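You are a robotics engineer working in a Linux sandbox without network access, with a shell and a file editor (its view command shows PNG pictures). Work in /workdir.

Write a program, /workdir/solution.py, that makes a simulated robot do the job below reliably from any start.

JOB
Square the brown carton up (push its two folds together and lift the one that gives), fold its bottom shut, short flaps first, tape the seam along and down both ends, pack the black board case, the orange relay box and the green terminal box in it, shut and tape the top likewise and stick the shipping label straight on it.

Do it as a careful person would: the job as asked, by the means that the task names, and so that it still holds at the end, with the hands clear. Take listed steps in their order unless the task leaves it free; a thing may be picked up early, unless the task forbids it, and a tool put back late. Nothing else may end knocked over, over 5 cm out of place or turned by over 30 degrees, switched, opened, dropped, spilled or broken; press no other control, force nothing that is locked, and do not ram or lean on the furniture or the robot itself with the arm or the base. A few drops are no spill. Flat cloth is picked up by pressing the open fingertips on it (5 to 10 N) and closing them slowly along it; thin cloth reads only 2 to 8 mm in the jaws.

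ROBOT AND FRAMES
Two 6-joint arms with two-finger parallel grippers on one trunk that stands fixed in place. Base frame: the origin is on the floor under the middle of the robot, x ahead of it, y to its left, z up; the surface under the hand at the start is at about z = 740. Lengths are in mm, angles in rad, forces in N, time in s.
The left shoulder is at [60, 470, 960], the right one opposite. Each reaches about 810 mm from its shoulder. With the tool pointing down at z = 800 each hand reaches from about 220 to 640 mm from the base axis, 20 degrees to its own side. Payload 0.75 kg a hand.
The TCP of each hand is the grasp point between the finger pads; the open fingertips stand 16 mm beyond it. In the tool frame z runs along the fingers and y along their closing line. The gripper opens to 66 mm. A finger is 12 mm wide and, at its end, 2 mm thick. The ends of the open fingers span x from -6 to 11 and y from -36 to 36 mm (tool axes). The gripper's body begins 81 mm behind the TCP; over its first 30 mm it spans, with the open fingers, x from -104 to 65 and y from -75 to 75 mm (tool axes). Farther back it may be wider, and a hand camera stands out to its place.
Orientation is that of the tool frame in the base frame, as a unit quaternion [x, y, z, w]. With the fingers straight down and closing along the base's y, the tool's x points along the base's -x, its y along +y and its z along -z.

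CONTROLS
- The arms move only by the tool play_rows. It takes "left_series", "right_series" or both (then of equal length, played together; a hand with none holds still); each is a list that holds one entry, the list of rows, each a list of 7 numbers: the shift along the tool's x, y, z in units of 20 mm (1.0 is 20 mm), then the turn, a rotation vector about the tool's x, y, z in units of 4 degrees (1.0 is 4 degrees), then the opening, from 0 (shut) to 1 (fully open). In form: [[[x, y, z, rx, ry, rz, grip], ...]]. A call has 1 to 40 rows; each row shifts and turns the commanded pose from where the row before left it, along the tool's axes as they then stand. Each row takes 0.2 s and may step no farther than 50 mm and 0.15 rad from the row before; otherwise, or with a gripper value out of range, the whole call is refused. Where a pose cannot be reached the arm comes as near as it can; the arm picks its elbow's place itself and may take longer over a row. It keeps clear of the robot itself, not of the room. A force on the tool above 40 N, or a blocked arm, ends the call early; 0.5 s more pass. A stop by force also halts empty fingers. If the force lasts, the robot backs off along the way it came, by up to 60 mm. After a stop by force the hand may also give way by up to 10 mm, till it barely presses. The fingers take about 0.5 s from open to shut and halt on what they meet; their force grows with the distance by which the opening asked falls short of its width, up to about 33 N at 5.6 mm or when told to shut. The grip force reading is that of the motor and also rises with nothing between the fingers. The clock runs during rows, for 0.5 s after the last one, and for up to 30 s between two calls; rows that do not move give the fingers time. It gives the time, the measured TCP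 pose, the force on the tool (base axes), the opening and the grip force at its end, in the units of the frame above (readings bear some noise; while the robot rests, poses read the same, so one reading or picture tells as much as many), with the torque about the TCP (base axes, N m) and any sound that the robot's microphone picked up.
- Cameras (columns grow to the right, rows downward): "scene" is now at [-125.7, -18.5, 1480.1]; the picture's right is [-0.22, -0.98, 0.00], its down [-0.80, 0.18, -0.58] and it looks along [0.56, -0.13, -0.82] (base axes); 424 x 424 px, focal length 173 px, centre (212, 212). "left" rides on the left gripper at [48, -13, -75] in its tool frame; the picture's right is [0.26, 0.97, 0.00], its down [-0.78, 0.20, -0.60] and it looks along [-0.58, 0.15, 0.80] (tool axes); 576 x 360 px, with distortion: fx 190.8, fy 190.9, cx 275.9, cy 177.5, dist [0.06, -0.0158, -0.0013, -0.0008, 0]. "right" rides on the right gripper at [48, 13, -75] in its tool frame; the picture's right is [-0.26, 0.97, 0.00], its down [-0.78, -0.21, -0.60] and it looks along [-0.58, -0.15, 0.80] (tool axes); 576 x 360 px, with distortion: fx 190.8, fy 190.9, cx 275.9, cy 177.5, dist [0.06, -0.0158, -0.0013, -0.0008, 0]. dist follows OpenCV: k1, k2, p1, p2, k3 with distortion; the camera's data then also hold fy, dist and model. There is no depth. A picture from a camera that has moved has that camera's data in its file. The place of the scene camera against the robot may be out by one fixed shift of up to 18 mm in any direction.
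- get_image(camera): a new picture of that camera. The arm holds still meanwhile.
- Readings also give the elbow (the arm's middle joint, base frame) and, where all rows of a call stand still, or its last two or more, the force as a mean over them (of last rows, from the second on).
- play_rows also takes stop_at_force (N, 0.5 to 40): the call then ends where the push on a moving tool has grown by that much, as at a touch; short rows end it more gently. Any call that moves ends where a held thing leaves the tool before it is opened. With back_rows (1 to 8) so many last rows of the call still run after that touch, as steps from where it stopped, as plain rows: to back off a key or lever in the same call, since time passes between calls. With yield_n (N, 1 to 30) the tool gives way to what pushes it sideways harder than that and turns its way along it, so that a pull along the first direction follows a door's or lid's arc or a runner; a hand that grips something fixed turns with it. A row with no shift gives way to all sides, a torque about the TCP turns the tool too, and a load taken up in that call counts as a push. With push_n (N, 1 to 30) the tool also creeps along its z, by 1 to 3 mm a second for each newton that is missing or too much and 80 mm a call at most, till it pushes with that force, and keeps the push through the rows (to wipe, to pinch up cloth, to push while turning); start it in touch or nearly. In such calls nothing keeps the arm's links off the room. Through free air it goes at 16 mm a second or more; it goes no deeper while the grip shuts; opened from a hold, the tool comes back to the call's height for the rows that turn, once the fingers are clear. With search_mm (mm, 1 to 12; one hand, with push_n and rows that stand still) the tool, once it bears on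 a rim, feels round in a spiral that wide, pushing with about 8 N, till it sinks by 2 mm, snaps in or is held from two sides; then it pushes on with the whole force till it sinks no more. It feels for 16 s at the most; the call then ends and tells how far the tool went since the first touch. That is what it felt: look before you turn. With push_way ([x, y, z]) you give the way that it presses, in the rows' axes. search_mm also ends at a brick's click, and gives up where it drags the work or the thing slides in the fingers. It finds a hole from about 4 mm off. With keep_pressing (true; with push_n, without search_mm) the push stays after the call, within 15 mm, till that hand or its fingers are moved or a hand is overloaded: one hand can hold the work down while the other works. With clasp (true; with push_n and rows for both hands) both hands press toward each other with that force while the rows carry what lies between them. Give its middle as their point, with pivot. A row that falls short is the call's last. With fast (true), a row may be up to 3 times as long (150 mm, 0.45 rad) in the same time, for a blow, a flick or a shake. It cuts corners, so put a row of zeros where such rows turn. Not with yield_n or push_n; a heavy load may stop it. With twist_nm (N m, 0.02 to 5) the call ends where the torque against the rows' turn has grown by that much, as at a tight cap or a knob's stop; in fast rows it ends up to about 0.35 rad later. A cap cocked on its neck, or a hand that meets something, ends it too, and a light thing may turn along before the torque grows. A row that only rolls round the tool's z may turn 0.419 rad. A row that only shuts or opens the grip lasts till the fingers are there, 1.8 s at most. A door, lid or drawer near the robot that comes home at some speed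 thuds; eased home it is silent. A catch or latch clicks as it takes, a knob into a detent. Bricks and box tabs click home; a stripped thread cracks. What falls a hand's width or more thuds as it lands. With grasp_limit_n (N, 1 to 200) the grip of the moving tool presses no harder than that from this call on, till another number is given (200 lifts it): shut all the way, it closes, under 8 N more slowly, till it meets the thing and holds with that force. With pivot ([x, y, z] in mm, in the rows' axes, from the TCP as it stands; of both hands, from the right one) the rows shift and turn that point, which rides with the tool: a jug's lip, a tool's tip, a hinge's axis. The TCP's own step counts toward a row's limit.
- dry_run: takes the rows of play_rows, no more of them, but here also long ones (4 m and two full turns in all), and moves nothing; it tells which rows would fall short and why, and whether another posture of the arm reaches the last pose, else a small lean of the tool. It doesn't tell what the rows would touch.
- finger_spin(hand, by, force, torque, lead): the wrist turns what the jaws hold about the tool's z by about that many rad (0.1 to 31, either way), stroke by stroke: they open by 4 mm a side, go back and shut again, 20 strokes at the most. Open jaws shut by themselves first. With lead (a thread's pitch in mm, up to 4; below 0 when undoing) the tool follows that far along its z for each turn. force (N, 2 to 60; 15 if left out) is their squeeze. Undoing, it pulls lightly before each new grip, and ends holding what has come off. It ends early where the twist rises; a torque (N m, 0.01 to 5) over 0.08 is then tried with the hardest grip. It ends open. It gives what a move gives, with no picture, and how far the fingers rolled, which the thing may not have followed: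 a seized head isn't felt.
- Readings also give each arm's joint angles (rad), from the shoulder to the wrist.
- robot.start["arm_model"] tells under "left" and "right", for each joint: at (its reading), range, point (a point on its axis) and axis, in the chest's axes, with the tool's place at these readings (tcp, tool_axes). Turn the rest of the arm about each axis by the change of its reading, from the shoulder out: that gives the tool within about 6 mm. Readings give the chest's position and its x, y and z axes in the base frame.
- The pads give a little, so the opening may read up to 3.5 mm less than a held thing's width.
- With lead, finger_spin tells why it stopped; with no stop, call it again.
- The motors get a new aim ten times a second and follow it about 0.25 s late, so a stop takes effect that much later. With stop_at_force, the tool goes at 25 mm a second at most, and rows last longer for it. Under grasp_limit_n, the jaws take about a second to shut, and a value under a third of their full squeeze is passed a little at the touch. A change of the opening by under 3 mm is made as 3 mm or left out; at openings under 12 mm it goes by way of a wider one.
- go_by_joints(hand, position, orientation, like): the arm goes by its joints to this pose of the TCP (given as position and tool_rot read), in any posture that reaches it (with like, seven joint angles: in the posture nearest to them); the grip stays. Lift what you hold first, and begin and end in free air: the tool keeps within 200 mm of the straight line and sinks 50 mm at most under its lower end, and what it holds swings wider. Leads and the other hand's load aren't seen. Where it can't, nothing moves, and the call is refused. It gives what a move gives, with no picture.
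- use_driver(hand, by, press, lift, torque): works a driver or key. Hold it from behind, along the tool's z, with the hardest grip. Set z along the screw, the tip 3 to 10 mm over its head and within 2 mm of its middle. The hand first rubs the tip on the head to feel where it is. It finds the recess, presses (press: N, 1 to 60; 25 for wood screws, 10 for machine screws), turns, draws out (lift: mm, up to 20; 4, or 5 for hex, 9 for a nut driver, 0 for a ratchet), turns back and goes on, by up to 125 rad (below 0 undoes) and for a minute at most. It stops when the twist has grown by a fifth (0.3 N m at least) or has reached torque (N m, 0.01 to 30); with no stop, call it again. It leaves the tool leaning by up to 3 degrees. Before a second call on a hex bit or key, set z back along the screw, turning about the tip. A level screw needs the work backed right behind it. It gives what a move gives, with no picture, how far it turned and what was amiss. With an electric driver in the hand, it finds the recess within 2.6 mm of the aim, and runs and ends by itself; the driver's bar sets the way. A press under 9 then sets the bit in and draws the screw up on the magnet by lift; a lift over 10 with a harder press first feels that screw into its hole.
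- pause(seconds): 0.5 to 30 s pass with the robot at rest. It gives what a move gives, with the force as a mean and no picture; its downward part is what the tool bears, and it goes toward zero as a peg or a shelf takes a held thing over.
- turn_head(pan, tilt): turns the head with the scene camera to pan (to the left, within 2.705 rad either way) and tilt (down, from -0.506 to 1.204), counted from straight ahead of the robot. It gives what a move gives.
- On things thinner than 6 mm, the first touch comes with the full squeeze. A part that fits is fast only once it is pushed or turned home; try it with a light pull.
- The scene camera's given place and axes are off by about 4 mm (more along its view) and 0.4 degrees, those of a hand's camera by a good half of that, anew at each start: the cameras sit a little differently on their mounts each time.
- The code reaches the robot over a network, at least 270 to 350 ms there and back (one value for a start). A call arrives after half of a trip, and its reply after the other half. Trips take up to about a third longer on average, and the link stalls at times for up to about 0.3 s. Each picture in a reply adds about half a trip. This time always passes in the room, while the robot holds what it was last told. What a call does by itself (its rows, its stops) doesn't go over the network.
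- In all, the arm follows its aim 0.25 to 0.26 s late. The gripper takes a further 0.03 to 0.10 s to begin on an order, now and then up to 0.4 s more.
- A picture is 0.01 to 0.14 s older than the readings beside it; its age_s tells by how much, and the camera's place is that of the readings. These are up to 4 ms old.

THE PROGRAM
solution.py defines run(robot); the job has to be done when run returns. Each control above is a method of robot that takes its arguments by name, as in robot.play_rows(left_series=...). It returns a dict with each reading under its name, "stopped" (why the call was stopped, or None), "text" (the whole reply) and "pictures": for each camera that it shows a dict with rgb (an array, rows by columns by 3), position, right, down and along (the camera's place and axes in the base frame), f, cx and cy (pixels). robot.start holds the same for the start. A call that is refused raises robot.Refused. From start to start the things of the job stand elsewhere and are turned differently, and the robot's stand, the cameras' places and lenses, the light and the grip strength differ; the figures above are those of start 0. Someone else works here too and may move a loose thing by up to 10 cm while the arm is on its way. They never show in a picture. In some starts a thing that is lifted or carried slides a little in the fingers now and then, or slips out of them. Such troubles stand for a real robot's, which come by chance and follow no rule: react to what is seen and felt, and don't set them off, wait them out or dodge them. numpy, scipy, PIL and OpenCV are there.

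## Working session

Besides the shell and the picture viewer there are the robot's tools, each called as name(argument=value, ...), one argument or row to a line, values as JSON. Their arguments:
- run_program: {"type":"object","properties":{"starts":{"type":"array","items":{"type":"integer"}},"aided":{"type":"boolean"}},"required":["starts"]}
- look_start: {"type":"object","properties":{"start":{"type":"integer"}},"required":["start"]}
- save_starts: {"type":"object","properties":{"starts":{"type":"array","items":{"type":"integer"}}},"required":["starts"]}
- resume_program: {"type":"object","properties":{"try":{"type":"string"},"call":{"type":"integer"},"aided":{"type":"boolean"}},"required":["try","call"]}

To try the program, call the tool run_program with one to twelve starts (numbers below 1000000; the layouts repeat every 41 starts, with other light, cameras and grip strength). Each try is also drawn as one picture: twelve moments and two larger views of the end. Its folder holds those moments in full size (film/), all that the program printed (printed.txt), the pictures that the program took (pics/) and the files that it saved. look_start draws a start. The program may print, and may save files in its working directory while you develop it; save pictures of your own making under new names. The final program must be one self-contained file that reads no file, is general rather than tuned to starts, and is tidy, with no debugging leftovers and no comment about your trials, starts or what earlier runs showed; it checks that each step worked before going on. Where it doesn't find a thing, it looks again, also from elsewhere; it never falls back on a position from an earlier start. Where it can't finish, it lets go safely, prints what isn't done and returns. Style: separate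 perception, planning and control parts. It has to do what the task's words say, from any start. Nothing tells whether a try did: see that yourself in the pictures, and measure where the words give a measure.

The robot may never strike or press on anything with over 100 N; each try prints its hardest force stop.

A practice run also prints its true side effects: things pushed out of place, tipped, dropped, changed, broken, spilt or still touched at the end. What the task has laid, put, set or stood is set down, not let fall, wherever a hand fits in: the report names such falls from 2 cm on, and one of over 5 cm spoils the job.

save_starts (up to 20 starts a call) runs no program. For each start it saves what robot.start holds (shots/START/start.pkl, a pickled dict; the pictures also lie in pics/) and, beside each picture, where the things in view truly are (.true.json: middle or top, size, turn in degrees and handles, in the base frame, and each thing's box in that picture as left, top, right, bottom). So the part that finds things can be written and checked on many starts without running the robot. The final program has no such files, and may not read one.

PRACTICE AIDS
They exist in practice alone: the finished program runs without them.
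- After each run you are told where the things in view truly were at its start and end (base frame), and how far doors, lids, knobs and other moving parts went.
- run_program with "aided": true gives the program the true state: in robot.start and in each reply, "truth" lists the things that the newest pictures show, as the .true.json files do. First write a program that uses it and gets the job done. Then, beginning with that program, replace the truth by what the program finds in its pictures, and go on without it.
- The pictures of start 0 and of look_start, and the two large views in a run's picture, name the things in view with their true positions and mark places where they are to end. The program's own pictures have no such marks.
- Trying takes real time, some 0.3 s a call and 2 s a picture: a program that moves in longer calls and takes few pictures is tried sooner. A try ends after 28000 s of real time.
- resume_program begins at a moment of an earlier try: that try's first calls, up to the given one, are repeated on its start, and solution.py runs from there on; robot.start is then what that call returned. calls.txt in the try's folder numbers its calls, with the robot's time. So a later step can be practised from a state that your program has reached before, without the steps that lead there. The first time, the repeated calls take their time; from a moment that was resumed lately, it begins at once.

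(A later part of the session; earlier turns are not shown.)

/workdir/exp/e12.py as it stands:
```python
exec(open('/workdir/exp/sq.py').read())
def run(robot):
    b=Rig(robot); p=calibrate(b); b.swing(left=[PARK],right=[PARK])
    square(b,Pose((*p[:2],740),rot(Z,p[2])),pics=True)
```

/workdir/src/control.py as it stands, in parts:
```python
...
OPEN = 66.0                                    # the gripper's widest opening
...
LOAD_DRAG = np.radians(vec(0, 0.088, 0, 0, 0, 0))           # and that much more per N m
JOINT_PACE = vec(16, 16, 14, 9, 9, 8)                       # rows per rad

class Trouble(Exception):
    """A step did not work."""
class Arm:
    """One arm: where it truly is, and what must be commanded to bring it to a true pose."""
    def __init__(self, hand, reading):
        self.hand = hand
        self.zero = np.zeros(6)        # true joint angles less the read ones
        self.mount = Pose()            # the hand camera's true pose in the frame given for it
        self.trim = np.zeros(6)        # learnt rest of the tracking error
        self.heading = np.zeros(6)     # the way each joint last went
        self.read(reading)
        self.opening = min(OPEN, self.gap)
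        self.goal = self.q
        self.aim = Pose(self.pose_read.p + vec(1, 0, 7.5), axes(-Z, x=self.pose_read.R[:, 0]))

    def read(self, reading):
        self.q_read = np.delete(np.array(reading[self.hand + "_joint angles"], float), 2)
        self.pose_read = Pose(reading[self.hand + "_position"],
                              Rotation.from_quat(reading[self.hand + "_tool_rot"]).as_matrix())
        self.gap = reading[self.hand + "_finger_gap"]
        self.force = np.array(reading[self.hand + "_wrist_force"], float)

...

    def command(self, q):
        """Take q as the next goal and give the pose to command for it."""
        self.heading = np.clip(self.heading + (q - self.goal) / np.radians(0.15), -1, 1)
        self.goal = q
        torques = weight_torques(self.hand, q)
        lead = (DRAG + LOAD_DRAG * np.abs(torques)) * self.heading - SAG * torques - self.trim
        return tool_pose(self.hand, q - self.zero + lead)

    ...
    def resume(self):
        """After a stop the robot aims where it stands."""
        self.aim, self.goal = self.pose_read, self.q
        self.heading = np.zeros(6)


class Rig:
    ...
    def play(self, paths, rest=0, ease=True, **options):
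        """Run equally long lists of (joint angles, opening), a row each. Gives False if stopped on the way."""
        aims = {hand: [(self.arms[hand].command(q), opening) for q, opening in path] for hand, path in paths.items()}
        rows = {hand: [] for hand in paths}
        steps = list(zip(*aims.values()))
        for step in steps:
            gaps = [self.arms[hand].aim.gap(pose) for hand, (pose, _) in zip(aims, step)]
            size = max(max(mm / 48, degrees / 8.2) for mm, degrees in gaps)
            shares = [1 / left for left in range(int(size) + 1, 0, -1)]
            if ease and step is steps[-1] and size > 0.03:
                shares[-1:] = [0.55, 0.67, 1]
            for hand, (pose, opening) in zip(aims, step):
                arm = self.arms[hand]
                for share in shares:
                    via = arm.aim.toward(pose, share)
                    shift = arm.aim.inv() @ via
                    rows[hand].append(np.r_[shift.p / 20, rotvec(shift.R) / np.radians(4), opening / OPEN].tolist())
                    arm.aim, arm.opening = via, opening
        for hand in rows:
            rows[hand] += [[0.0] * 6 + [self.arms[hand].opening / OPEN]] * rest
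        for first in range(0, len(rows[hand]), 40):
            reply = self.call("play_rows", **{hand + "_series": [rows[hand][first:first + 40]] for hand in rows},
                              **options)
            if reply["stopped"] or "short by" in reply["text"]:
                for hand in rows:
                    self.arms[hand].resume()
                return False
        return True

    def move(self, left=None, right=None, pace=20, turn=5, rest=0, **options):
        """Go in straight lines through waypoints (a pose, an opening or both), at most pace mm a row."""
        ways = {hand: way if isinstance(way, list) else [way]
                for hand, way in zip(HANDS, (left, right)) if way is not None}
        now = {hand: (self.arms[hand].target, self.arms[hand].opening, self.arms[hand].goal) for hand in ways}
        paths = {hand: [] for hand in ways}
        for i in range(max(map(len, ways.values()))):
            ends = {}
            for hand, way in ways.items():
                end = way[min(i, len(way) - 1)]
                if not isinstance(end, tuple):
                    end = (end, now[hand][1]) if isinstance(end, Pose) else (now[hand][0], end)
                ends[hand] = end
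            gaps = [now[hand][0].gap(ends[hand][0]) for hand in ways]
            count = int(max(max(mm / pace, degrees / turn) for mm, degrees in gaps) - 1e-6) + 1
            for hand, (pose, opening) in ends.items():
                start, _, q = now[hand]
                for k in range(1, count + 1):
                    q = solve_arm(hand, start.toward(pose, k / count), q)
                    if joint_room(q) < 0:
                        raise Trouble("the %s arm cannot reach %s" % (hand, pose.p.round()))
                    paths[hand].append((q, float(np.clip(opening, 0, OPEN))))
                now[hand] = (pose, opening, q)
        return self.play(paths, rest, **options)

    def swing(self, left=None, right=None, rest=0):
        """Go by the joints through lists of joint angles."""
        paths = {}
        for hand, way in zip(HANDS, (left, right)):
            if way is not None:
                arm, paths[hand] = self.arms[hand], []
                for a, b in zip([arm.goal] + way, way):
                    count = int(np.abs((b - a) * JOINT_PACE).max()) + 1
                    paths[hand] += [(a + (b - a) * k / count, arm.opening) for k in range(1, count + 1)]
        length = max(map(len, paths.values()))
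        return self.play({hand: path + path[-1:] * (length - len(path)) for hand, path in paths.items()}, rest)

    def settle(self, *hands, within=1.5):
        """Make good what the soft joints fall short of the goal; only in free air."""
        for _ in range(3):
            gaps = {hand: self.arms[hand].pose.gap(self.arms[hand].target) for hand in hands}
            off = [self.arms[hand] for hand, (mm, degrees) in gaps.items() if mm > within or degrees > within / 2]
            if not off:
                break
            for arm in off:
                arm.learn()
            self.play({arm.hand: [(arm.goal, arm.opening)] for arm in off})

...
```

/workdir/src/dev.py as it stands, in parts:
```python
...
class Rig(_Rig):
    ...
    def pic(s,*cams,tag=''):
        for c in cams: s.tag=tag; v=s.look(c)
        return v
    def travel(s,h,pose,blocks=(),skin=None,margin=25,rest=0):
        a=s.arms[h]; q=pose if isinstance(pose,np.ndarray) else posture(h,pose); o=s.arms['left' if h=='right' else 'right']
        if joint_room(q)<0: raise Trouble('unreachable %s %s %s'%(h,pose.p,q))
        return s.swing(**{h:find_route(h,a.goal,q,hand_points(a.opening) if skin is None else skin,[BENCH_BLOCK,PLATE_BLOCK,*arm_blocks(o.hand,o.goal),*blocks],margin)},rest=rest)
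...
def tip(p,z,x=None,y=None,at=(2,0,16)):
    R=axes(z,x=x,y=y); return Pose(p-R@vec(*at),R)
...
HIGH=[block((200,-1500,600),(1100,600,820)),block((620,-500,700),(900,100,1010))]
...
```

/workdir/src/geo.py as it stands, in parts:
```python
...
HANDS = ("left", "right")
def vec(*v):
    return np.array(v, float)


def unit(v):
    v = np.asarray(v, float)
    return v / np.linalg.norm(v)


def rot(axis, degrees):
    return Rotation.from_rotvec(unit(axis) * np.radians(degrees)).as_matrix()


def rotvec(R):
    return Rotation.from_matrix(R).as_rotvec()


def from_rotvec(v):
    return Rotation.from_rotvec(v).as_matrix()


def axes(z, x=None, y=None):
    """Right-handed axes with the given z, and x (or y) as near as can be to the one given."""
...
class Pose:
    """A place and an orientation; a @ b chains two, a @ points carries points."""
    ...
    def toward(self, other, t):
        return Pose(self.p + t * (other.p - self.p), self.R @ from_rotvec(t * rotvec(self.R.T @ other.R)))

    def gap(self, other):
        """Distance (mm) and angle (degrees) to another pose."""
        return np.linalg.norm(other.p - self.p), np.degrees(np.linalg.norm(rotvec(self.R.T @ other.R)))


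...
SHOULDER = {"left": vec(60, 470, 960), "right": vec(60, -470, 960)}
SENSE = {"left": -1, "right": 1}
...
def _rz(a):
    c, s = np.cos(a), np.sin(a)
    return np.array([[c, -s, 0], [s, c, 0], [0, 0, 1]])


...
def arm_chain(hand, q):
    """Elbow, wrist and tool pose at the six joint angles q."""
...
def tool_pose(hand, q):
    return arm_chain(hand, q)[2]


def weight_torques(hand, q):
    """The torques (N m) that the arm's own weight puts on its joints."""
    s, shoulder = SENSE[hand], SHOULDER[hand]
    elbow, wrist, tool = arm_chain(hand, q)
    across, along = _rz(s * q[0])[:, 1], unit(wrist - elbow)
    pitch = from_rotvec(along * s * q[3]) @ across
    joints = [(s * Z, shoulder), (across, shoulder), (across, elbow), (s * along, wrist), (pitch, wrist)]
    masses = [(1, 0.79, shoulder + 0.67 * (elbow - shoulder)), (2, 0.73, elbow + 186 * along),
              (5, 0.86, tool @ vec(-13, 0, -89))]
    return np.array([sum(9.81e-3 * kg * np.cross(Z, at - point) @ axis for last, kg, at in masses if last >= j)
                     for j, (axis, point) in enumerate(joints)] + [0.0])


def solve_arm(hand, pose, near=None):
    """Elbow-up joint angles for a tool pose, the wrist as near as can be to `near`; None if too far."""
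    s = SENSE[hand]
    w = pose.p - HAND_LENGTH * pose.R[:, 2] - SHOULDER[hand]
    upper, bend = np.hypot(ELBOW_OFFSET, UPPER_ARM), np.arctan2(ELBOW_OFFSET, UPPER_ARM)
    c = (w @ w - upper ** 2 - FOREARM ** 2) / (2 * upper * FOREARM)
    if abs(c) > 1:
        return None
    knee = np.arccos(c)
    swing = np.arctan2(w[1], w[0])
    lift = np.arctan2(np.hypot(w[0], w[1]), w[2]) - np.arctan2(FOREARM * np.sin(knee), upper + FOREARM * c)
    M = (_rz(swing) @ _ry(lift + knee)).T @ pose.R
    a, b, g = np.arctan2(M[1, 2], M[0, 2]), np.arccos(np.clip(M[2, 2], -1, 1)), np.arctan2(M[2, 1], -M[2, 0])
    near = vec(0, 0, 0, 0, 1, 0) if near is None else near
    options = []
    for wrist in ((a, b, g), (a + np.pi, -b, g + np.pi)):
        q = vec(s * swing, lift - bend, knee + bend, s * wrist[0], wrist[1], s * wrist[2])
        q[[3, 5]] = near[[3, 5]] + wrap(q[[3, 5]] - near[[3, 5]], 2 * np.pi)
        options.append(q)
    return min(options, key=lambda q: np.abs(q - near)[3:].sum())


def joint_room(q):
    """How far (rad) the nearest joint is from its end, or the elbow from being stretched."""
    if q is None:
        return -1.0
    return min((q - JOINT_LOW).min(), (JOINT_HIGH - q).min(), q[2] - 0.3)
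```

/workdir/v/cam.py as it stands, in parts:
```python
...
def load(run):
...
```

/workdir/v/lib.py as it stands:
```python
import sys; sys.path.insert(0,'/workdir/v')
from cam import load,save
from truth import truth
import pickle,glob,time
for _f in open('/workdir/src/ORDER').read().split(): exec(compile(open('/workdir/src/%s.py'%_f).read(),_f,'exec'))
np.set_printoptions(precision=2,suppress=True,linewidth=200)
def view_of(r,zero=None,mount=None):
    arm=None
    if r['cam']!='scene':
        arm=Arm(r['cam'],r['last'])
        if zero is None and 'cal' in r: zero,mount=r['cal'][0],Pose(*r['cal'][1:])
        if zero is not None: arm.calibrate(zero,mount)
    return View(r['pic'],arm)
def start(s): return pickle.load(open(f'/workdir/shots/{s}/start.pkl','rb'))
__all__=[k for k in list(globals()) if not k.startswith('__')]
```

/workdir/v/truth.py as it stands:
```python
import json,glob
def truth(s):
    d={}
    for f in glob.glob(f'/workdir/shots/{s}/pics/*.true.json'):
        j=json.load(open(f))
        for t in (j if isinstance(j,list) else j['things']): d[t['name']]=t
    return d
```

View /workdir/v/a.png

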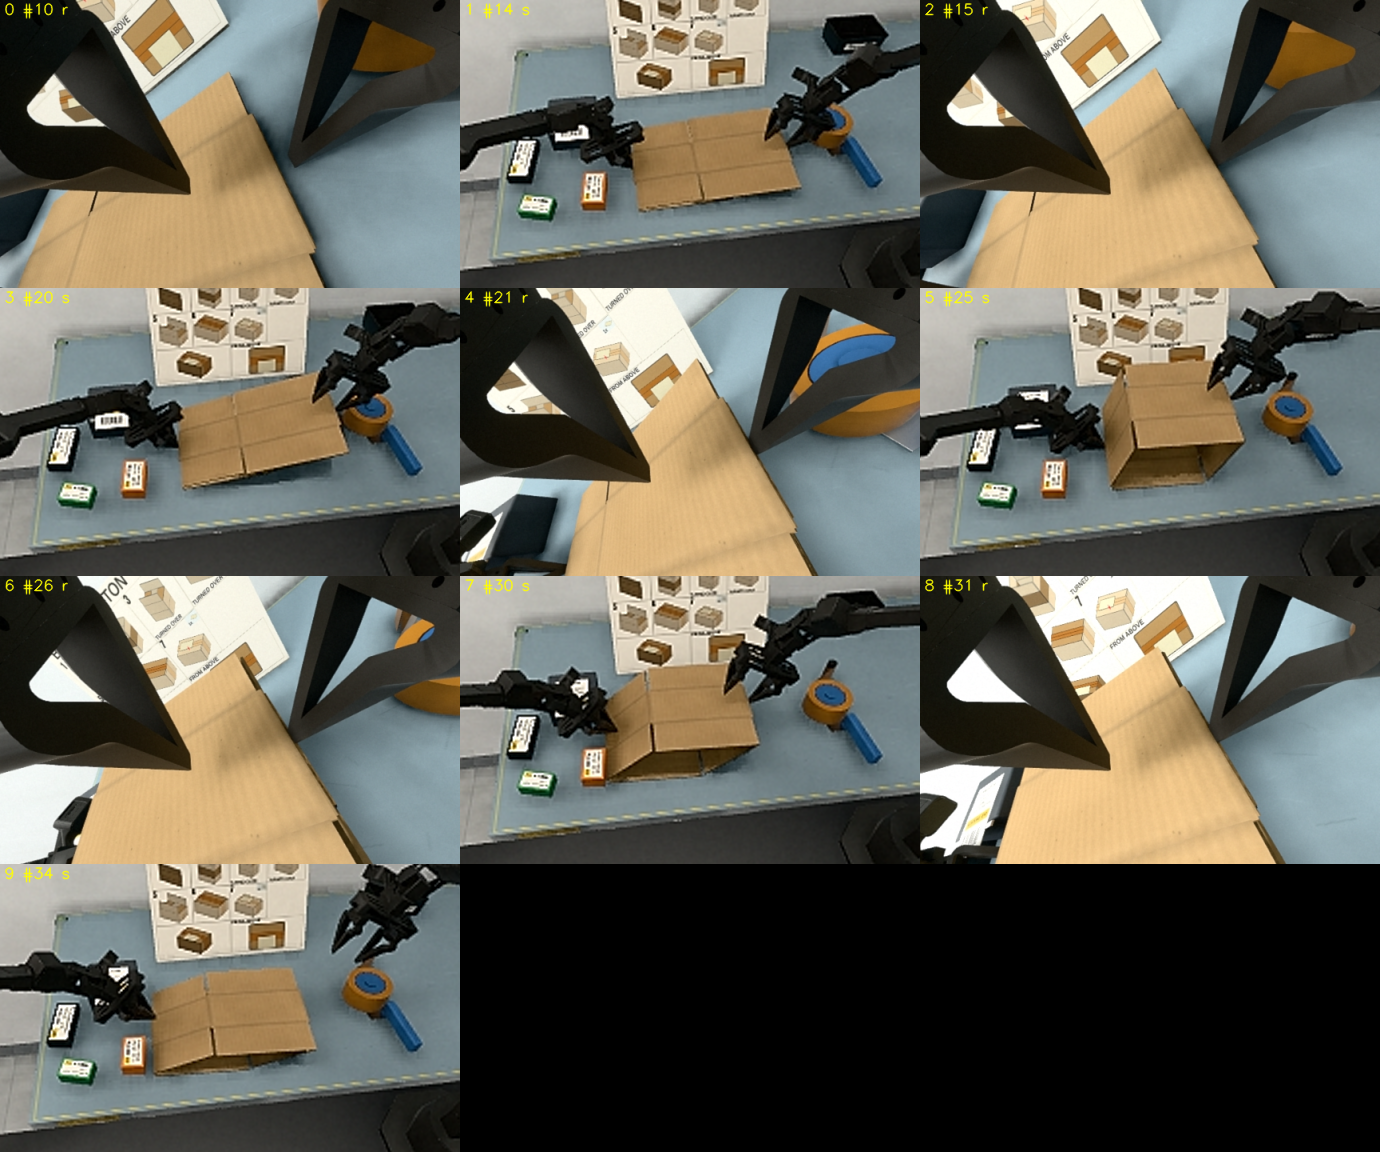

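```bash
cd /workdir/v && cat t5.py | head -50; cat > t6.py <<'E'
from lib import *
def calls(run):
    f=open(glob.glob('/workdir/runs/%s*/calls.pkl'%run)[0],'rb'); o=[]
    try:
        while 1: o.append(pickle.load(f))
    except EOFError: return o
def jac(h,q):
    P=tool_pose(h,q); J=np.zeros((6,6))
    for j in range(6):
        Q=tool_pose(h,q+1e-5*np.eye(6)[j]); J[:3,j]=(Q.p-P.p)/1e-5/1000; J[3:,j]=rotvec(Q.R@P.R.T)/1e-5
    return J
D=[]
for run in ('018_start34','018_start17','017_start17','017_start34'):
    c=calls(run); A={h:Arm(h,c[0][2]) for h in HANDS}
    for name,kw,r in c[1:]:
        if name!='play_rows': continue
        for h in HANDS:
            a=A[h]; a.read(r)
            if h+'_series' not in kw: continue
            for row in kw[h+'_series'][0]: a.aim=a.aim@Pose(np.array(row[:3])*20,from_rotvec(np.array(row[3:6])*np.radians(4)))
            if r['stopped'] or 'short by' in r['text']: a.resume(); a.bad=True; continue
            if getattr(a,'bad',0): continue
            qc=solve_arm(h,a.aim,a.q_read)
            if qc is None: continue
            W=np.r_[a.force,r[h+'_ft_torque']]
            D.append(np.r_[np.degrees(a.q_read-qc),jac(h,a.q_read).T@W,weight_torques(h,a.q_read),SENSE[h]])
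D=np.array(D); print(D.shape)
for j in range(6):
    M=np.c_[D[:,6+j],D[:,12+j],np.ones(len(D))]; k=np.linalg.lstsq(M,D[:,j],rcond=None)[0]
    print(j,k.round(3).tolist(),'res %.2f of %.2f'%((M@k-D[:,j]).std(),D[:,j].std()),'tau sd %.2f'%D[:,6+j].std())
E
python3 t6.py
```

```text
from t4 import *
def fit(sets):
  for run,h in sets:
    D,p0=seq(run,h); D=[d for d in D if d['z']>770]
    if len(D)<15: continue
    D0=seq(run,h)[0]
    def sim(x):
        E=Pose(x[:3],from_rotvec(x[3:6]/300)); g,f,k=x[6:12],x[12:18],x[18:24]; q=np.degrees(D0[0]['path'][0]); out=[]
        for d in D0:
            for c,t in zip(np.degrees(d['path']),d['taus']):
                w=f+k*abs(t); q=np.clip(q,c+g*t-w,c+g*t+w)
            dq=solve_arm(h,(E@d['P'].shifted(-p0.p)).shifted(p0.p),d['path'][-1])-d['path'][-1]
            if d['z']>770: out.append(np.radians(q)+dq)
        return np.array(out)
    qm=np.array([d['qm'] for d in D])
    so=least_squares(lambda x:np.r_[np.degrees(sim(x)-qm).ravel(),x[:6]*.02,x[6:18]*.05,x[18:]*vec(9,1,9,9,9,9)],np.r_[np.zeros(12),np.ones(6)*.2,np.zeros(6)],loss='soft_l1',f_scale=.1); x=so.x
    e=[arm_chain(h,a)[2].p-arm_chain(h,b)[2].p for a,b in zip(sim(x),qm)]
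    print(run,h,len(D),'E',x[:3],np.degrees(x[3:6]/300),'\n g',x[6:12].round(3).tolist(),'f',x[12:18],'k',x[19].round(3),'\n rms',so.fun[:-24].reshape(-1,6).std(0),'mm',np.std(e,0))
fit([(r,h) for r in sys.argv[1:] for h in HANDS])
(175, 19)
0 [0.563, 0.0, -0.173] res 0.55 of 1.03 tau sd 1.55
1 [0.307, 0.066, 0.363] res 0.52 of 0.79 tau sd 1.84
2 [0.119, 0.057, 0.08] res 0.40 of 0.49 tau sd 2.30
3 [0.566, 0.108, -0.011] res 0.50 of 0.57 tau sd 0.48
4 [0.09, 0.102, -0.095] res 0.39 of 0.42 tau sd 1.73
5 [-0.087, 0.0, -0.045] res 0.54 of 0.54 tau sd 0.07
```

```bash
cd /workdir/v && cat >> t6.py <<'E'
print('differences')
for sgn in (-1,1):
  E=D[D[:,18]==sgn]; d=np.diff(E,axis=0); d=d[np.abs(d[:,12:15]).max(1)<.3]
  for j in range(6):
    k=(d[:,6+j]@d[:,j])/(d[:,6+j]@d[:,6+j]); print(sgn,j,len(d),'%.3f res %.2f of %.2f'%(k,(k*d[:,6+j]-d[:,j]).std(),d[:,j].std()))
E
python3 t6.py | tail -13
```

```text
differences
-1 0 70 0.064 res 0.25 of 0.26
-1 1 70 0.320 res 0.66 of 0.97
-1 2 70 0.121 res 0.34 of 0.48
-1 3 70 0.471 res 0.44 of 0.45
-1 4 70 0.065 res 0.37 of 0.39
-1 5 70 -1.084 res 0.56 of 0.57
1 0 45 0.488 res 0.49 of 0.77
1 1 45 0.383 res 0.51 of 0.87
1 2 45 0.164 res 0.14 of 0.38
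1 3 45 0.328 res 0.30 of 0.34
1 4 45 0.046 res 0.35 of 0.35
1 5 45 0.009 res 0.39 of 0.39
```

```bash
cd /workdir/v && cat >> t6.py <<'E'
for r in D[24:64]: print(int(r[18]),r[:6],r[6:12])
E
python3 t6.py | tail -40; grep -n "" ../runs/018_start17/calls.txt | sed -n 14,22p | cut -c1-250
```

```text
1 [ 0.04  0.17  0.31  0.22 -0.46 -0.31] [-0.07 -1.38 -0.93  0.22  0.31 -0.03]
-1 [ 0.07  0.55  0.16 -0.68  0.78  0.78] [ 0.65  0.13  2.56 -0.25  2.06 -0.07]
1 [ 0.12  0.37  0.05  0.44 -0.15 -0.6 ] [-0.24 -1.4  -0.95  0.15  0.23 -0.07]
-1 [ 0.19  2.33 -0.22 -0.01  0.24 -0.15] [-0.71  0.48 -3.47  0.18 -2.57 -0.04]
1 [ 0.39  1.91  0.39  0.28 -0.07 -0.32] [ 0.08  2.15  0.69 -0.19 -0.69  0.04]
-1 [ 0.07  0.51  0.23 -0.52  0.67  0.32] [ 0.89  0.3   3.3  -0.09  2.56  0.06]
1 [ 0.07  0.22  0.41  0.24 -0.39 -0.13] [-0.09 -1.26 -0.15  0.01  0.59 -0.04]
1 [ 0.07  0.36  0.19  0.55 -0.63 -0.62] [-0.2  -1.14 -0.48 -0.02 -0.04 -0.07]
1 [ 0.07  2.03  0.34  0.64  0.05 -0.47] [-0.19  1.85  0.16 -0.12 -0.49  0.02]
1 [ 0.19  1.65  0.17  0.59 -0.6  -0.47] [-1.15  1.37 -2.06  0.11 -1.69 -0.01]
-1 [-0.05  0.42  0.66 -0.27  0.06  0.01] [ 0.84  0.12  2.61 -0.15  2.16 -0.04]
1 [-0.19  1.73  0.22  0.69 -0.33 -1.29] [-0.56  1.56 -1.18 -0.04 -1.18 -0.09]
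-1 [-0.76  0.41  0.64 -0.53  0.21  0.06] [-0.01  0.63  4.55 -0.41  3.17  0.06]
1 [-1.97  1.74  0.33  0.04 -0.58 -0.92] [-2.8   2.05 -0.65 -0.73 -1.78 -0.02]
-1 [-1.13  0.15  0.96 -0.63  0.12  0.05] [-1.37 -0.37  4.25 -0.64  3.19  0.03]
1 [-2.27  1.81  0.41 -0.42 -0.93 -0.67] [-3.31  1.91 -0.01 -1.1  -1.87  0.05]
-1 [-1.7   0.3   1.   -0.86  0.27 -0.1 ] [-1.09  0.23  4.62 -0.69  3.45 -0.01]
1 [-1.56  1.76  0.3  -0.79 -0.53 -0.13] [-2.43  2.1   0.95 -1.17 -1.21  0.01]
-1 [-2.27  0.3   1.07 -1.16  0.35 -0.13] [-2.42  0.16  5.34 -1.14  4.11 -0.05]
1 [-2.19  1.85  0.35 -0.87 -0.77 -0.15] [-3.    1.75  0.82 -1.39 -1.22  0.04]
-1 [-2.73  0.6   0.57 -1.84  1.47  0.02] [-2.73  0.42  6.14 -1.6   4.74 -0.29]
1 [-3.21  1.51  0.62 -0.92 -0.83 -0.76] [-4.24  1.11  0.49 -1.81 -1.36  0.08]
-1 [-3.78  1.68  0.1  -1.93  1.28 -0.22] [-5.7  -0.12  1.   -1.43  0.29 -0.28]
1 [-5.6   0.98  0.69 -1.49 -1.   -1.  ] [-6.98  0.71  0.61 -2.92 -1.52  0.01]
-1 [-3.67  0.84 -0.26 -2.33  0.78  0.81] [-5.04 -1.11  0.65 -0.96  0.11 -0.23]
1 [-2.71  0.42  0.52 -0.54 -0.69 -0.43] [-3.01 -1.82 -0.76 -1.25 -0.38 -0.07]
-1 [-4.08  0.65  0.07 -2.53  0.66  1.  ] [-5.31 -2.77  0.66 -0.91  0.56 -0.27]
1 [-3.99 -0.92  0.25 -0.79  0.28 -0.55] [-4.29 -7.52 -1.3  -1.76  2.05 -0.05]
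-1 [-2.91  3.03 -0.36 -1.53  0.38  0.44] [-5.08  3.76 -0.83 -0.62 -2.61 -0.2 ]
1 [-4.14 -2.02 -0.55 -0.66  0.24 -0.02] [ -4.13 -12.25  -4.58  -0.85   2.08  -0.1 ]
-1 [0.23 0.28 0.12 0.19 0.08 0.46] [ 0.13 -0.21 -2.25  0.16 -1.53  0.01]
1 [ 0.12  0.12  1.29  0.18 -0.16  0.13] [0.1  0.97 1.16 0.11 0.12 0.01]
-1 [ 0.07  0.55  0.22 -0.32  0.12  0.07] [ 1.13 -0.38  2.35 -0.58  1.7   0.05]
-1 [-0.12  0.39  0.87  0.19 -0.39  0.05] [ 0.03  1.01  2.24 -0.    1.97  0.01]
-1 [ 0.25  2.19 -0.1   0.    0.33  0.29] [ 0.07 -0.72 -4.73 -0.15 -3.62  0.04]
-1 [ 0.2   0.44 -0.17  0.38 -0.21 -0.34] [ 0.5  -1.89 -1.26 -0.35 -0.26 -0.01]
-1 [ 0.28  1.98  0.06 -0.05  0.69  0.71] [ 0.83  2.9  -0.99 -0.07 -0.58  0.11]
-1 [ 0.34  1.37 -0.09  0.13  0.03 -0.06] [ 1.25  1.46 -1.51 -0.38 -1.11  0.07]
-1 [ 0.17  0.59  0.56 -0.15  0.31 -0.28] [ 0.2   0.27  2.48  0.01  2.01 -0.09]
-1 [ 0.21  0.32  1.39 -0.37 -0.26 -0.25] [ 0.17  1.02  3.71 -0.03  2.93 -0.09]
14:14 32.2 s get_image
15:15 32.6 s get_image
16:16 34.7 s play_rows
17:17 36.3 s play_rows
18:18 38.0 s play_rows
19:19 39.9 s play_rows
20:20 40.2 s get_image
21:21 40.7 s get_image
22:22 42.5 s play_rows
```

```bash
cd /workdir && python3 - <<'E'
s=open('src/geo.py').read()
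a=s.index('def weight_torques'); b=s.index('def solve_arm')
s=s[:a]+'''def joint_torques(hand, q, forces):
    """The torques (N m) that forces (last joint affected, point, vector) put on the joints."""
    s, shoulder = SENSE[hand], SHOULDER[hand]
    elbow, wrist, tool = arm_chain(hand, q)
    across, along = _rz(s * q[0])[:, 1], unit(wrist - elbow)
    pitch = from_rotvec(along * s * q[3]) @ across
    spins = np.array([s * Z, across, across, s * along, pitch, s * tool.R[:, 2]])
    points = np.array([shoulder, shoulder, elbow, wrist, wrist, wrist])
    return sum(1e-3 * (np.cross(at - points, force) * spins).sum(1) * (np.arange(6) <= last) for last, at, force in forces)


def weight_torques(hand, q):
    """The torques that the arm's own weight puts on its joints."""
    elbow, wrist, tool = arm_chain(hand, q)
    return joint_torques(hand, q, [(1, 0.33 * SHOULDER[hand] + 0.67 * elbow, -7.75 * Z),
                                   (2, 0.38 * elbow + 0.62 * wrist, -7.16 * Z), (4, tool @ vec(-13, 0, -89), -8.44 * Z)])


'''+s[b:]
open('src/geo.py','w').write(s)
s=open('src/control.py').read()
s=s.replace("JOINT_PACE = vec(16","GIVE = np.radians(vec(0.75, 0.22, 0.14, 0.55, 0.3, 0))      # rad a joint gives per N m of a push\nJOINT_PACE = vec(16")
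s=s.replace('''    def command(self, q):
        """Take q as the next goal and give the pose to command for it."""''','''    def command(self, q, push):
        """Take q as the next goal, pushing with that force there, and give the pose to command for it."""''')
s=s.replace("        self.goal = q\n        torques","        self.goal, self.push = q, push\n        torques")
s=s.replace("        return tool_pose(self.hand, q - self.zero + lead)","        lead += GIVE * joint_torques(self.hand, q, [(5, self.target @ (12 * Z), push)])\n        return tool_pose(self.hand, q - self.zero + lead)")
s=s.replace("        self.read(reading)\n        self.opening","        self.push = np.zeros(3)        # the force that the fingertips are to push with\n        self.read(reading)\n        self.opening")
s=s.replace("        self.heading = np.zeros(6)\n\n\nclass Rig","        self.heading, self.push = np.zeros(6), np.zeros(3)\n\n\nclass Rig")
s=s.replace("(joint angles, opening), a row each","(joint angles, opening, push), a row each")
s=s.replace("[(self.arms[hand].command(q), opening) for q, opening in path] for hand, path in paths.items()}","[(self.arms[hand].command(q, push), opening) for q, opening, push in path]\n                for hand, path in paths.items()}")
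a=s.index('    def move('); b=s.index('    def swing')
s=s[:a]+'''    def move(self, left=None, right=None, pace=20, turn=5, rest=0, **options):
        """Go in straight lines through waypoints, at most pace mm and turn degrees a row.

        A waypoint is a pose, an opening, a force to push with, or a tuple of these; what it leaves out stays."""
        ways = {hand: way if isinstance(way, list) else [way]
                for hand, way in zip(HANDS, (left, right)) if way is not None}
        now = {hand: (self.arms[hand].goal, self.arms[hand].opening, self.arms[hand].push) for hand in ways}
        paths = {hand: [] for hand in ways}
        for i in range(max(map(len, ways.values()))):
            ends, size = {}, 0
            for hand, way in ways.items():
                q, opening, push = now[hand]
                start = pose = tool_pose(hand, q)
                point = way[min(i, len(way) - 1)]
                for item in point if isinstance(point, tuple) else (point,):
                    if isinstance(item, Pose):
                        pose = item
                    elif np.ndim(item):
                        push = item
                    else:
                        opening = float(np.clip(item, 0, OPEN))
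                mm, degrees = start.gap(pose)
                size = max(size, mm / pace, degrees / turn, np.linalg.norm(push - now[hand][2]) / 3)
                ends[hand] = (start, pose, opening, push)
            count = int(size - 1e-3) + 1
            for hand, (start, pose, opening, push) in ends.items():
                q, _, before = now[hand]
                for share in np.arange(1, count + 1) / count:
                    q = solve_arm(hand, start.toward(pose, share), q)
                    if joint_room(q) < 0:
                        raise Trouble("the %s arm cannot reach %s" % (hand, pose.p.round()))
                    paths[hand].append((q, opening, before + share * (push - before)))
                now[hand] = paths[hand][-1]
        return self.play(paths, rest, **options)

'''+s[b:]
s=s.replace("(a + (b - a) * k / count, arm.opening) for","(a + (b - a) * k / count, arm.opening, np.zeros(3)) for")
s=s.replace("[(arm.goal, arm.opening)] for arm in off","[(arm.goal, arm.opening, arm.push)] for arm in off")
open('src/control.py','w').write(s)
E
cat > exp/sq.py <<'E'
def square(b,C,shift=40,pics=False,top=125):
    """C: frame on the table under the front wall's middle"""
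    v=C.R[:,1]; S=C.R[:,0]
    def L(s,z,til=25): return tip(C@vec(s,0,z),rot(v,-til)@-Z,x=-v)
    def fork(s,z,t=30,g=66):
        R=axes(rot(v,t)@-Z,x=-v); side=1 if R[2,1]<0 else -1
        return Pose(C@vec(s,0,z)-R@vec(2,side*g/2,16),R)
    def P(*c):
        if pics: b.pic(*c)
    b.travel('left',L(-125,70),HIGH[1:]); b.travel('right',fork(280,80),HIGH[1:])
    b.move(left=(L(-122,14),0),right=(fork(272,20),66),pace=12)
    b.move(left=L(-120,3),right=fork(270,9),pace=4); b.settle('left','right')
    b.move(left=L(-112,3),right=fork(260,9),pace=4)
    b.move(left=12*S,right=-12*S)
    def at(th,f,down=0):
        a=np.radians(th); sh=np.interp(th,[15,75],[0,shift]); k=vec(110+150*np.cos(a),3.2+150*np.sin(a)); d=C.R@unit(vec(k[0]+110,0,k[1]))
        back=np.interp(th,[85,110],[0,90])
        return (L(-112+sh-back-np.interp(th,[30,85],[0,3]),np.interp(th,[20,60,90,120],[3,5,5,30]),np.interp(th,[40,80],[25,38])),f*S*np.interp(th,[75,90],[1,0])),(fork(k[0]+sh,k[1]),-f*d-down*Z)
    for th,f,dn in ((8,12,0),(15,9,0),(25,7,0),(35,6,0),(45,6,0),(60,6,0),(75,6,0),(85,6,3),(95,5,6),(105,5,4),(115,5,2),(top,5,1)):
        l,r=at(th,f,dn); b.move(left=l,right=r,pace=10)
        if th in (60,95,top): P('scene','right')
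    b.move(right=[at(t,f)[1] for t,f in ((115,3),(105,1),(95,0),(85,0))],pace=8)
    b.move(left=L(-190,60,38),right=fork(170+shift,190),pace=15)
    P('scene')
E
./mk exp/e12.py; cd v; python3 -c "
from lib import *
print(weight_torques('left',vec(.9,.4,1,.3,1.2,.5)))"
```

```text
19:59:52
[ 0.    7.94  4.37 -0.19  0.55  0.  ]
```

run_program(
  starts=[34,17],
  aided=true,
)

```text
start 34: the program ran to its end; ended at 59 s after 31 calls; force stops 0; side effects: none; picture: runs/019_start34/film.png
truly, at the start (base frame, mm): brown carton middle [329.0, -143.0, 742.0], turned -85.0 degrees; black board case middle [471.0, 205.0, 753.0], turned 152.0 degrees; brown carton inside top [287.0, -147.0, 818.0], turned -85.0 degrees; orange relay box middle [323.0, 215.0, 757.0], turned -132.0 degrees; green terminal box middle [419.0, 95.0, 755.0], turned -76.0 degrees; shipping label middle [595.0, 108.0, 815.0], turned -95.0 degrees; brown carton left wall middle [326.0, -108.0, 748.0], turned to 2.0 degrees (shut 90.0, open 0.0); brown carton left top flap middle [408.0, -101.0, 748.0], turned to 0.0 degrees (shut 90.0, open 0.0); brown carton left bottom flap middle [244.0, -115.0, 748.0], turned to 0.0 degrees (shut 90.0, open 0.0); brown carton front top flap middle [415.0, -136.0, 742.0], turned to 0.0 degrees (shut 90.0, open 0.0); brown carton front bottom flap middle [243.0, -151.0, 742.0], turned to 0.0 degrees (shut 90.0, open 0.0); brown carton back wall middle [342.0, -293.0, 751.0], turned to 178.0 degrees (shut 90.0, open 0.0); label feeder middle [620.0, 105.0, 777.0], turned -95.0 degrees; brown carton back top flap middle [428.0, -285.0, 751.0], turned to 0.0 degrees (shut 90.0, open 0.0); brown carton back bottom flap middle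 [256.0, -300.0, 751.0], turned to 0.0 degrees (shut 90.0, open 0.0)
truly, at the end (base frame, mm): brown carton middle [332.0, -183.0, 742.0], turned -85.0 degrees; black board case middle [471.0, 205.0, 753.0], turned 152.0 degrees; orange relay box middle [323.0, 215.0, 757.0], turned -132.0 degrees; green terminal box middle [419.0, 95.0, 755.0], turned -76.0 degrees; shipping label middle [595.0, 108.0, 815.0], turned -95.0 degrees; brown carton back wall middle [336.0, -228.0, 889.0], turned to 107.6 degrees (shut 90.0, open 0.0); brown carton right wall middle [344.0, -317.0, 815.0], turned to 72.4 degrees (shut 90.0, open 0.0); brown carton left wall middle [323.0, -94.0, 816.0], turned to 72.4 degrees (shut 90.0, open 0.0); brown carton back top flap middle [422.0, -220.0, 889.0], turned to 0.0 degrees (shut 90.0, open 0.0); brown carton back bottom flap middle [250.0, -236.0, 889.0], turned to 0.0 degrees (shut 90.0, open 0.0); brown carton right top flap middle [426.0, -309.0, 814.0], turned to -0.0 degrees (shut 90.0, open 0.0); brown carton right bottom flap middle [262.0, -324.0, 814.0], turned to -0.0 degrees (shut 90.0, open 0.0); brown carton left top flap middle [405.0, -86.0, 816.0], turned to 0.0 degrees (shut 90.0, open 0.0); brown carton left bottom flap middle [241.0, -102.0, 816.0], turned to 0.0 degrees (shut 90.0, open 0.0); brown carton front top flap middle [418.0, -175.0, 742.0], turned to 0.0 degrees (shut 90.0, open 0.0); brown carton front bottom flap middle [246.0, -191.0, 742.0], turned to 0.0 degrees (shut 90.0, open 0.0)
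truly, parts that move: brown carton left wall turns from 90 (shut) to 0 (open) degrees: 2 at the start, 2 to 126.6 on the way, 72.4 at the end; brown carton left top flap turns from 90 (shut) to 0 (open) degrees: 0 at the start, 0 to 0 on the way, 0 at the end; brown carton left bottom flap turns from 90 (shut) to 0 (open) degrees: 0 at the start, 0 to 0 on the way, 0 at the end; brown carton front top flap turns from 90 (shut) to 0 (open) degrees: 0 at the start, 0 to 0 on the way, 0 at the end; brown carton front bottom flap turns from 90 (shut) to 0 (open) degrees: 0 at the start, 0 to 0 on the way, 0 at the end; brown carton back wall turns from 90 (shut) to 0 (open) degrees: 178 at the start, 53.4 to 178 on the way, 107.6 at the end; brown carton back top flap turns from 90 (shut) to 0 (open) degrees: 0 at the start, 0 to 0 on the way, 0 at the end; brown carton back bottom flap turns from 90 (shut) to 0 (open) degrees: 0 at the start, 0 to 0 on the way, 0 at the end

start 17: the program ran to its end; ended at 60 s after 31 calls; force stops 0; side effects: none; picture: runs/019_start17/film.png
truly, at the start (base frame, mm): brown carton middle [425.0, -135.0, 742.0], turned -90.0 degrees; black board case middle [479.0, 236.0, 753.0], turned 173.0 degrees; brown carton inside top [383.0, -135.0, 818.0], turned -90.0 degrees; orange relay box middle [367.0, 69.0, 757.0], turned 174.0 degrees; green terminal box middle [341.0, 196.0, 755.0], turned 75.0 degrees; shipping label middle [535.0, 110.0, 815.0], turned -90.0 degrees; brown carton back bottom flap middle [339.0, -285.0, 751.0], turned to 0.0 degrees (shut 90.0, open 0.0); brown carton front bottom flap middle [339.0, -135.0, 742.0], turned to 0.0 degrees (shut 90.0, open 0.0); brown carton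 back wall middle [425.0, -285.0, 751.0], turned to 178.0 degrees (shut 90.0, open 0.0); brown carton left bottom flap middle [343.0, -100.0, 748.0], turned to 0.0 degrees (shut 90.0, open 0.0); brown carton left wall middle [425.0, -100.0, 748.0], turned to 2.0 degrees (shut 90.0, open 0.0); brown carton back top flap middle [511.0, -285.0, 751.0], turned to 0.0 degrees (shut 90.0, open 0.0); brown carton front top flap middle [511.0, -135.0, 742.0], turned to 0.0 degrees (shut 90.0, open 0.0); brown carton left top flap middle [507.0, -100.0, 748.0], turned to 0.0 degrees (shut 90.0, open 0.0); label feeder middle [561.0, 110.0, 777.0], turned -90.0 degrees; blue tape gun middle [449.0, -533.0, 769.0], turned 5.0 degrees
truly, at the end (base frame, mm): brown carton middle [422.0, -176.0, 742.0], turned -89.0 degrees; black board case middle [479.0, 236.0, 753.0], turned 173.0 degrees; orange relay box middle [367.0, 69.0, 757.0], turned 174.0 degrees; green terminal box middle [341.0, 196.0, 755.0], turned 75.0 degrees; shipping label middle [535.0, 110.0, 815.0], turned -90.0 degrees; brown carton back wall middle [422.0, -216.0, 890.0], turned to 105.6 degrees (shut 90.0, open 0.0); brown carton right wall middle [423.0, -308.0, 815.0], turned to 74.4 degrees (shut 90.0, open 0.0); brown carton left wall middle [421.0, -84.0, 816.0], turned to 74.4 degrees (shut 90.0, open 0.0); label feeder middle [561.0, 110.0, 777.0], turned -90.0 degrees; brown carton back top flap middle [509.0, -215.0, 890.0], turned to 0.0 degrees (shut 90.0, open 0.0); brown carton back bottom flap middle [336.0, -217.0, 890.0], turned to 0.0 degrees (shut 90.0, open 0.0); brown carton left top flap middle [503.0, -83.0, 816.0], turned to 0.0 degrees (shut 90.0, open 0.0); brown carton right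 top flap middle [506.0, -307.0, 815.0], turned to -0.0 degrees (shut 90.0, open 0.0); brown carton right bottom flap middle [341.0, -309.0, 815.0], turned to -0.0 degrees (shut 90.0, open 0.0); brown carton left bottom flap middle [339.0, -85.0, 816.0], turned to 0.0 degrees (shut 90.0, open 0.0); brown carton front bottom flap middle [336.0, -177.0, 742.0], turned to 0.0 degrees (shut 90.0, open 0.0)
truly, parts that move: brown carton back bottom flap turns from 90 (shut) to 0 (open) degrees: 0 at the start, 0 to 0 on the way, 0 at the end; brown carton front bottom flap turns from 90 (shut) to 0 (open) degrees: 0 at the start, 0 to 0 on the way, 0 at the end; brown carton back wall turns from 90 (shut) to 0 (open) degrees: 178 at the start, 52.1 to 178 on the way, 105.6 at the end; brown carton left bottom flap turns from 90 (shut) to 0 (open) degrees: 0 at the start, 0 to 0 on the way, 0 at the end; brown carton left wall turns from 90 (shut) to 0 (open) degrees: 2 at the start, 2 to 127.9 on the way, 74.4 at the end; brown carton back top flap turns from 90 (shut) to 0 (open) degrees: 0 at the start, 0 to 0 on the way, 0 at the end; brown carton front top flap turns from 90 (shut) to 0 (open) degrees: 0 at the start, 0 to 0 on the way, 0 at the end; brown carton left top flap turns from 90 (shut) to 0 (open) degrees: 0 at the start, 0 to 0 on the way, 0 at the end
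```

```bash
cd /workdir && ./lg 4 019_start34; ./lg 4 019_start17; python3 v/show.py 019_start17 3 0.7
```

```text
20:01:34
runs/019_start34
#4 L(316 -16 768) e(1 -0 -0)0 F(-5 8 4) R(344 -394 789) e(-0 1 -2)0 F(3 -1 4)  Lw=2.0 
#5 L(316 -18 758) e(0 -0 1)0 F(-4 7 5) R(343 -393 777) e(-1 1 -2)1 F(1 -0 4)  Lw=2.0 
#6 R(343 -393 780) e(-0 1 1)0 F(1 -0 -7)  Lw=2.0 
#7 L(316 -19 757) e(1 -1 -1)0 F(1 -0 3)  Lw=2.0 
#8 R(344 -394 779) e(0 -0 -1)0 F(1 -1 5)  Lw=2.0 
#9 L(317 -26 757) e(1 1 -0)0 F(-5 9 3) R(342 -384 778) e(-1 -0 -2)1 F(4 -1 -1)  Lw=2.0 
#10 L(316 -27 758) e(-0 -1 1)1 F(-3 13 4) R(341 -383 778) e(-2 1 -1)0 F(7 -11 -1)  Lw=2.0 
#11 L(316 -27 758) e(-0 -1 1)1 F(-3 14 3) R(341 -382 792) e(-2 -0 -2)1 F(5 -12 -7)  Lw=2.0 |carton (329 -143 746) y-85 t2 
#12 L(316 -27 757) e(-1 -1 -0)0 F(-6 17 4) R(340 -382 811) e(-3 -4 -2)0 F(2 -9 -7)  Lw=2.0 |carton (328 -144 751) y-85 t5 
#13 L(317 -29 757) e(0 4 -1)1 F(-10 24 8) R(342 -381 835) e(-0 -5 -2)0 F(2 -10 -6)  Lw=2.1 |carton (330 -145 759) y-85 t9 
#14 L(319 -32 757) e(2 7 -2)1 F(-11 25 9) R(344 -379 857) e(2 -10 -2)1 F(1 -11 -4)  Lw=2.1 |carton (332 -147 765) y-85 t12 
#15 L(321 -36 757) e(3 9 -2)2 F(-12 28 13) R(346 -377 879) e(5 -17 -1)2 F(2 -16 -2)  Lw=2.1 |carton (334 -149 772) y-85 t16 
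#16 L(316 -50 756) e(-2 2 -3)1 F(-5 10 4) R(338 -338 903) e(-1 1 -0)1 F(1 -3 -5)  Lw=59.0 |carton (330 -170 742) y-84 t0 
#17 pic scene 
#18 pic right 
#19 L(318 -61 757) e(-0 -1 -1)0 F(2 1 3) R(337 -313 920) e(-1 -0 1)1 F(2 -4 0)  Lw=75.6 Rw=75.5 |carton (333 -183 743) y-84 t1 
#20 L(317 -60 754) e(-2 -0 -4)0 F(5 -7 -6) R(335 -286 925) e(-1 1 2)1 F(-4 -3 3)  Lw=85.3 Rw=85.3 |carton (332 -183 742) y-84 t0 
#21 L(316 -26 763) e(-0 -2 1)0 F(6 -9 -8) R(332 -256 923) e(-2 4 0)0 F(-5 -4 8)  Lw=97.2 Rw=97.2 
#22 pic scene 
#23 pic right 
#24 L(314 10 771) e(1 -2 1)0 F(7 -8 -8) R(329 -231 918) e(-3 4 0)1 F(-4 -3 6)  Lw=106.8 Rw=106.8 
#25 L(312 28 779) e(0 -2 1)0 F(7 -8 -7) R(327 -207 910) e(-3 3 0)1 F(-4 -4 4)  Lw=116.5 Rw=116.5 
#26 L(313 30 784) e(1 0 1)0 F(6 -7 -8) R(325 -185 896) e(-4 3 -1)1 F(-6 -4 3)  Lw=126.5 Rw=126.5 
#27 pic scene 
#28 pic right 
#29 R(335 -287 925) e(-1 -1 2)0 F(7 2 -1)  Lw=84.9 Rw=84.9 
#30 L(310 54 814) e(-0 -0 1)0 F(6 -8 -7) R(339 -335 960) e(-1 -1 -0)0 F(2 1 -6)  Lw=72.4 Rw=72.4 |carton (332 -183 742) y-85 t0 
#31 pic scene 
20:01:34
runs/019_start17
#4 L(426 -6 772) e(1 -2 3)0 F(-5 6 4) R(428 -381 790) e(1 2 -0)0 F(1 0 5)  Lw=2.0 
#5 L(425 -7 759) e(0 -1 1)0 F(-8 8 4) R(428 -379 779) e(0 3 -1)0 F(-1 -0 3)  Lw=2.0 
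#6 L(424 -6 756) e(-1 -1 -1)0 F(3 -3 1) R(428 -381 779) e(1 0 0)0 F(1 0 -7)  Lw=2.0 
#7 L(425 -4 759) e(0 1 2)0 F(8 -8 -7)  Lw=2.0 
#8 L(424 -5 757) e(-0 -0 -1)0 F(-3 2 4) R(427 -381 779) e(-0 0 0)0 F(8 -0 -6)  Lw=2.0 
#9 L(426 -13 758) e(2 0 0)0 F(-11 11 4) R(428 -373 779) e(0 -1 -0)0 F(9 -1 -6)  Lw=2.0 
#10 L(425 -15 757) e(0 -2 -0)0 F(-8 18 3) R(427 -371 779) e(-1 1 -1)0 F(5 -11 -6)  Lw=2.0 
#11 L(425 -15 757) e(1 -1 -0)0 F(-7 17 2) R(426 -370 792) e(-1 0 -3)1 F(8 -11 -8)  Lw=7.1 
#12 L(425 -15 757) e(0 -1 -0)1 F(-7 15 3) R(425 -368 810) e(-2 -2 -2)0 F(0 -8 -6)  Lw=7.2 |carton (424 -135 747) y-90 t3 
#13 L(426 -17 757) e(2 3 -1)1 F(-12 21 6) R(428 -368 835) e(0 -4 -2)1 F(2 -8 -6)  Lw=7.2 |carton (426 -137 755) y-90 t7 
#14 L(431 -21 756) e(6 6 -2)1 F(-12 22 5) R(430 -366 858) e(2 -8 -1)1 F(1 -8 -5)  Lw=7.3 |carton (430 -140 761) y-91 t10 
#15 L(428 -29 757) e(4 3 -2)1 F(-9 16 3) R(426 -350 878) e(-1 -2 -1)1 F(1 -3 -5)  Lw=39.0 |carton (427 -150 745) y-91 t2 
#16 L(424 -40 755) e(-1 -0 -4)1 F(10 -8 -6) R(426 -326 902) e(-1 1 -1)1 F(1 -3 -4)  Lw=60.0 |carton (424 -164 742) y-90 t0 
#17 pic scene 
#18 pic right 
#19 L(422 -50 757) e(-3 -2 -1)1 F(0 3 2) R(426 -298 919) e(-1 2 0)1 F(0 -2 -2)  Lw=77.0 Rw=77.0 |carton (423 -176 744) y-89 t1 
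#20 L(422 -49 756) e(-3 -2 -2)0 F(13 -13 -10) R(425 -268 923) e(-2 6 0)0 F(-7 -4 10)  Lw=88.1 Rw=88.1 |carton (422 -176 742) y-89 t0 
#21 L(427 -12 763) e(2 -1 1)0 F(11 -11 -8) R(424 -241 922) e(-2 7 -1)1 F(-5 -3 10) g64.9  Lw=98.4 Rw=98.4 
#22 pic scene 
#23 pic right 
#24 L(426 23 772) e(2 -1 2)1 F(10 -9 -8) R(423 -216 916) e(-3 7 -2)1 F(-6 -2 6)  Lw=108.3 Rw=108.3 
#25 L(426 41 780) e(1 -2 1)1 F(11 -8 -8) R(423 -192 907) e(-3 6 -3)1 F(-6 -4 4)  Lw=118.0 Rw=118.0 
#26 L(425 43 783) e(1 -0 0)1 F(10 -8 -8) R(422 -170 893) e(-4 5 -4)1 F(-7 -4 3)  Lw=127.9 Rw=127.9 
#27 pic scene 
#28 pic right 
#29 R(428 -275 923) e(1 -0 0)1 F(9 3 -1)  Lw=85.1 Rw=85.1 
#30 L(425 66 814) e(1 -1 1)1 F(9 -7 -6) R(427 -322 959) e(0 -1 -2)1 F(2 0 -5)  Lw=74.4 Rw=74.4 
#31 pic scene 
019_start17 7
```

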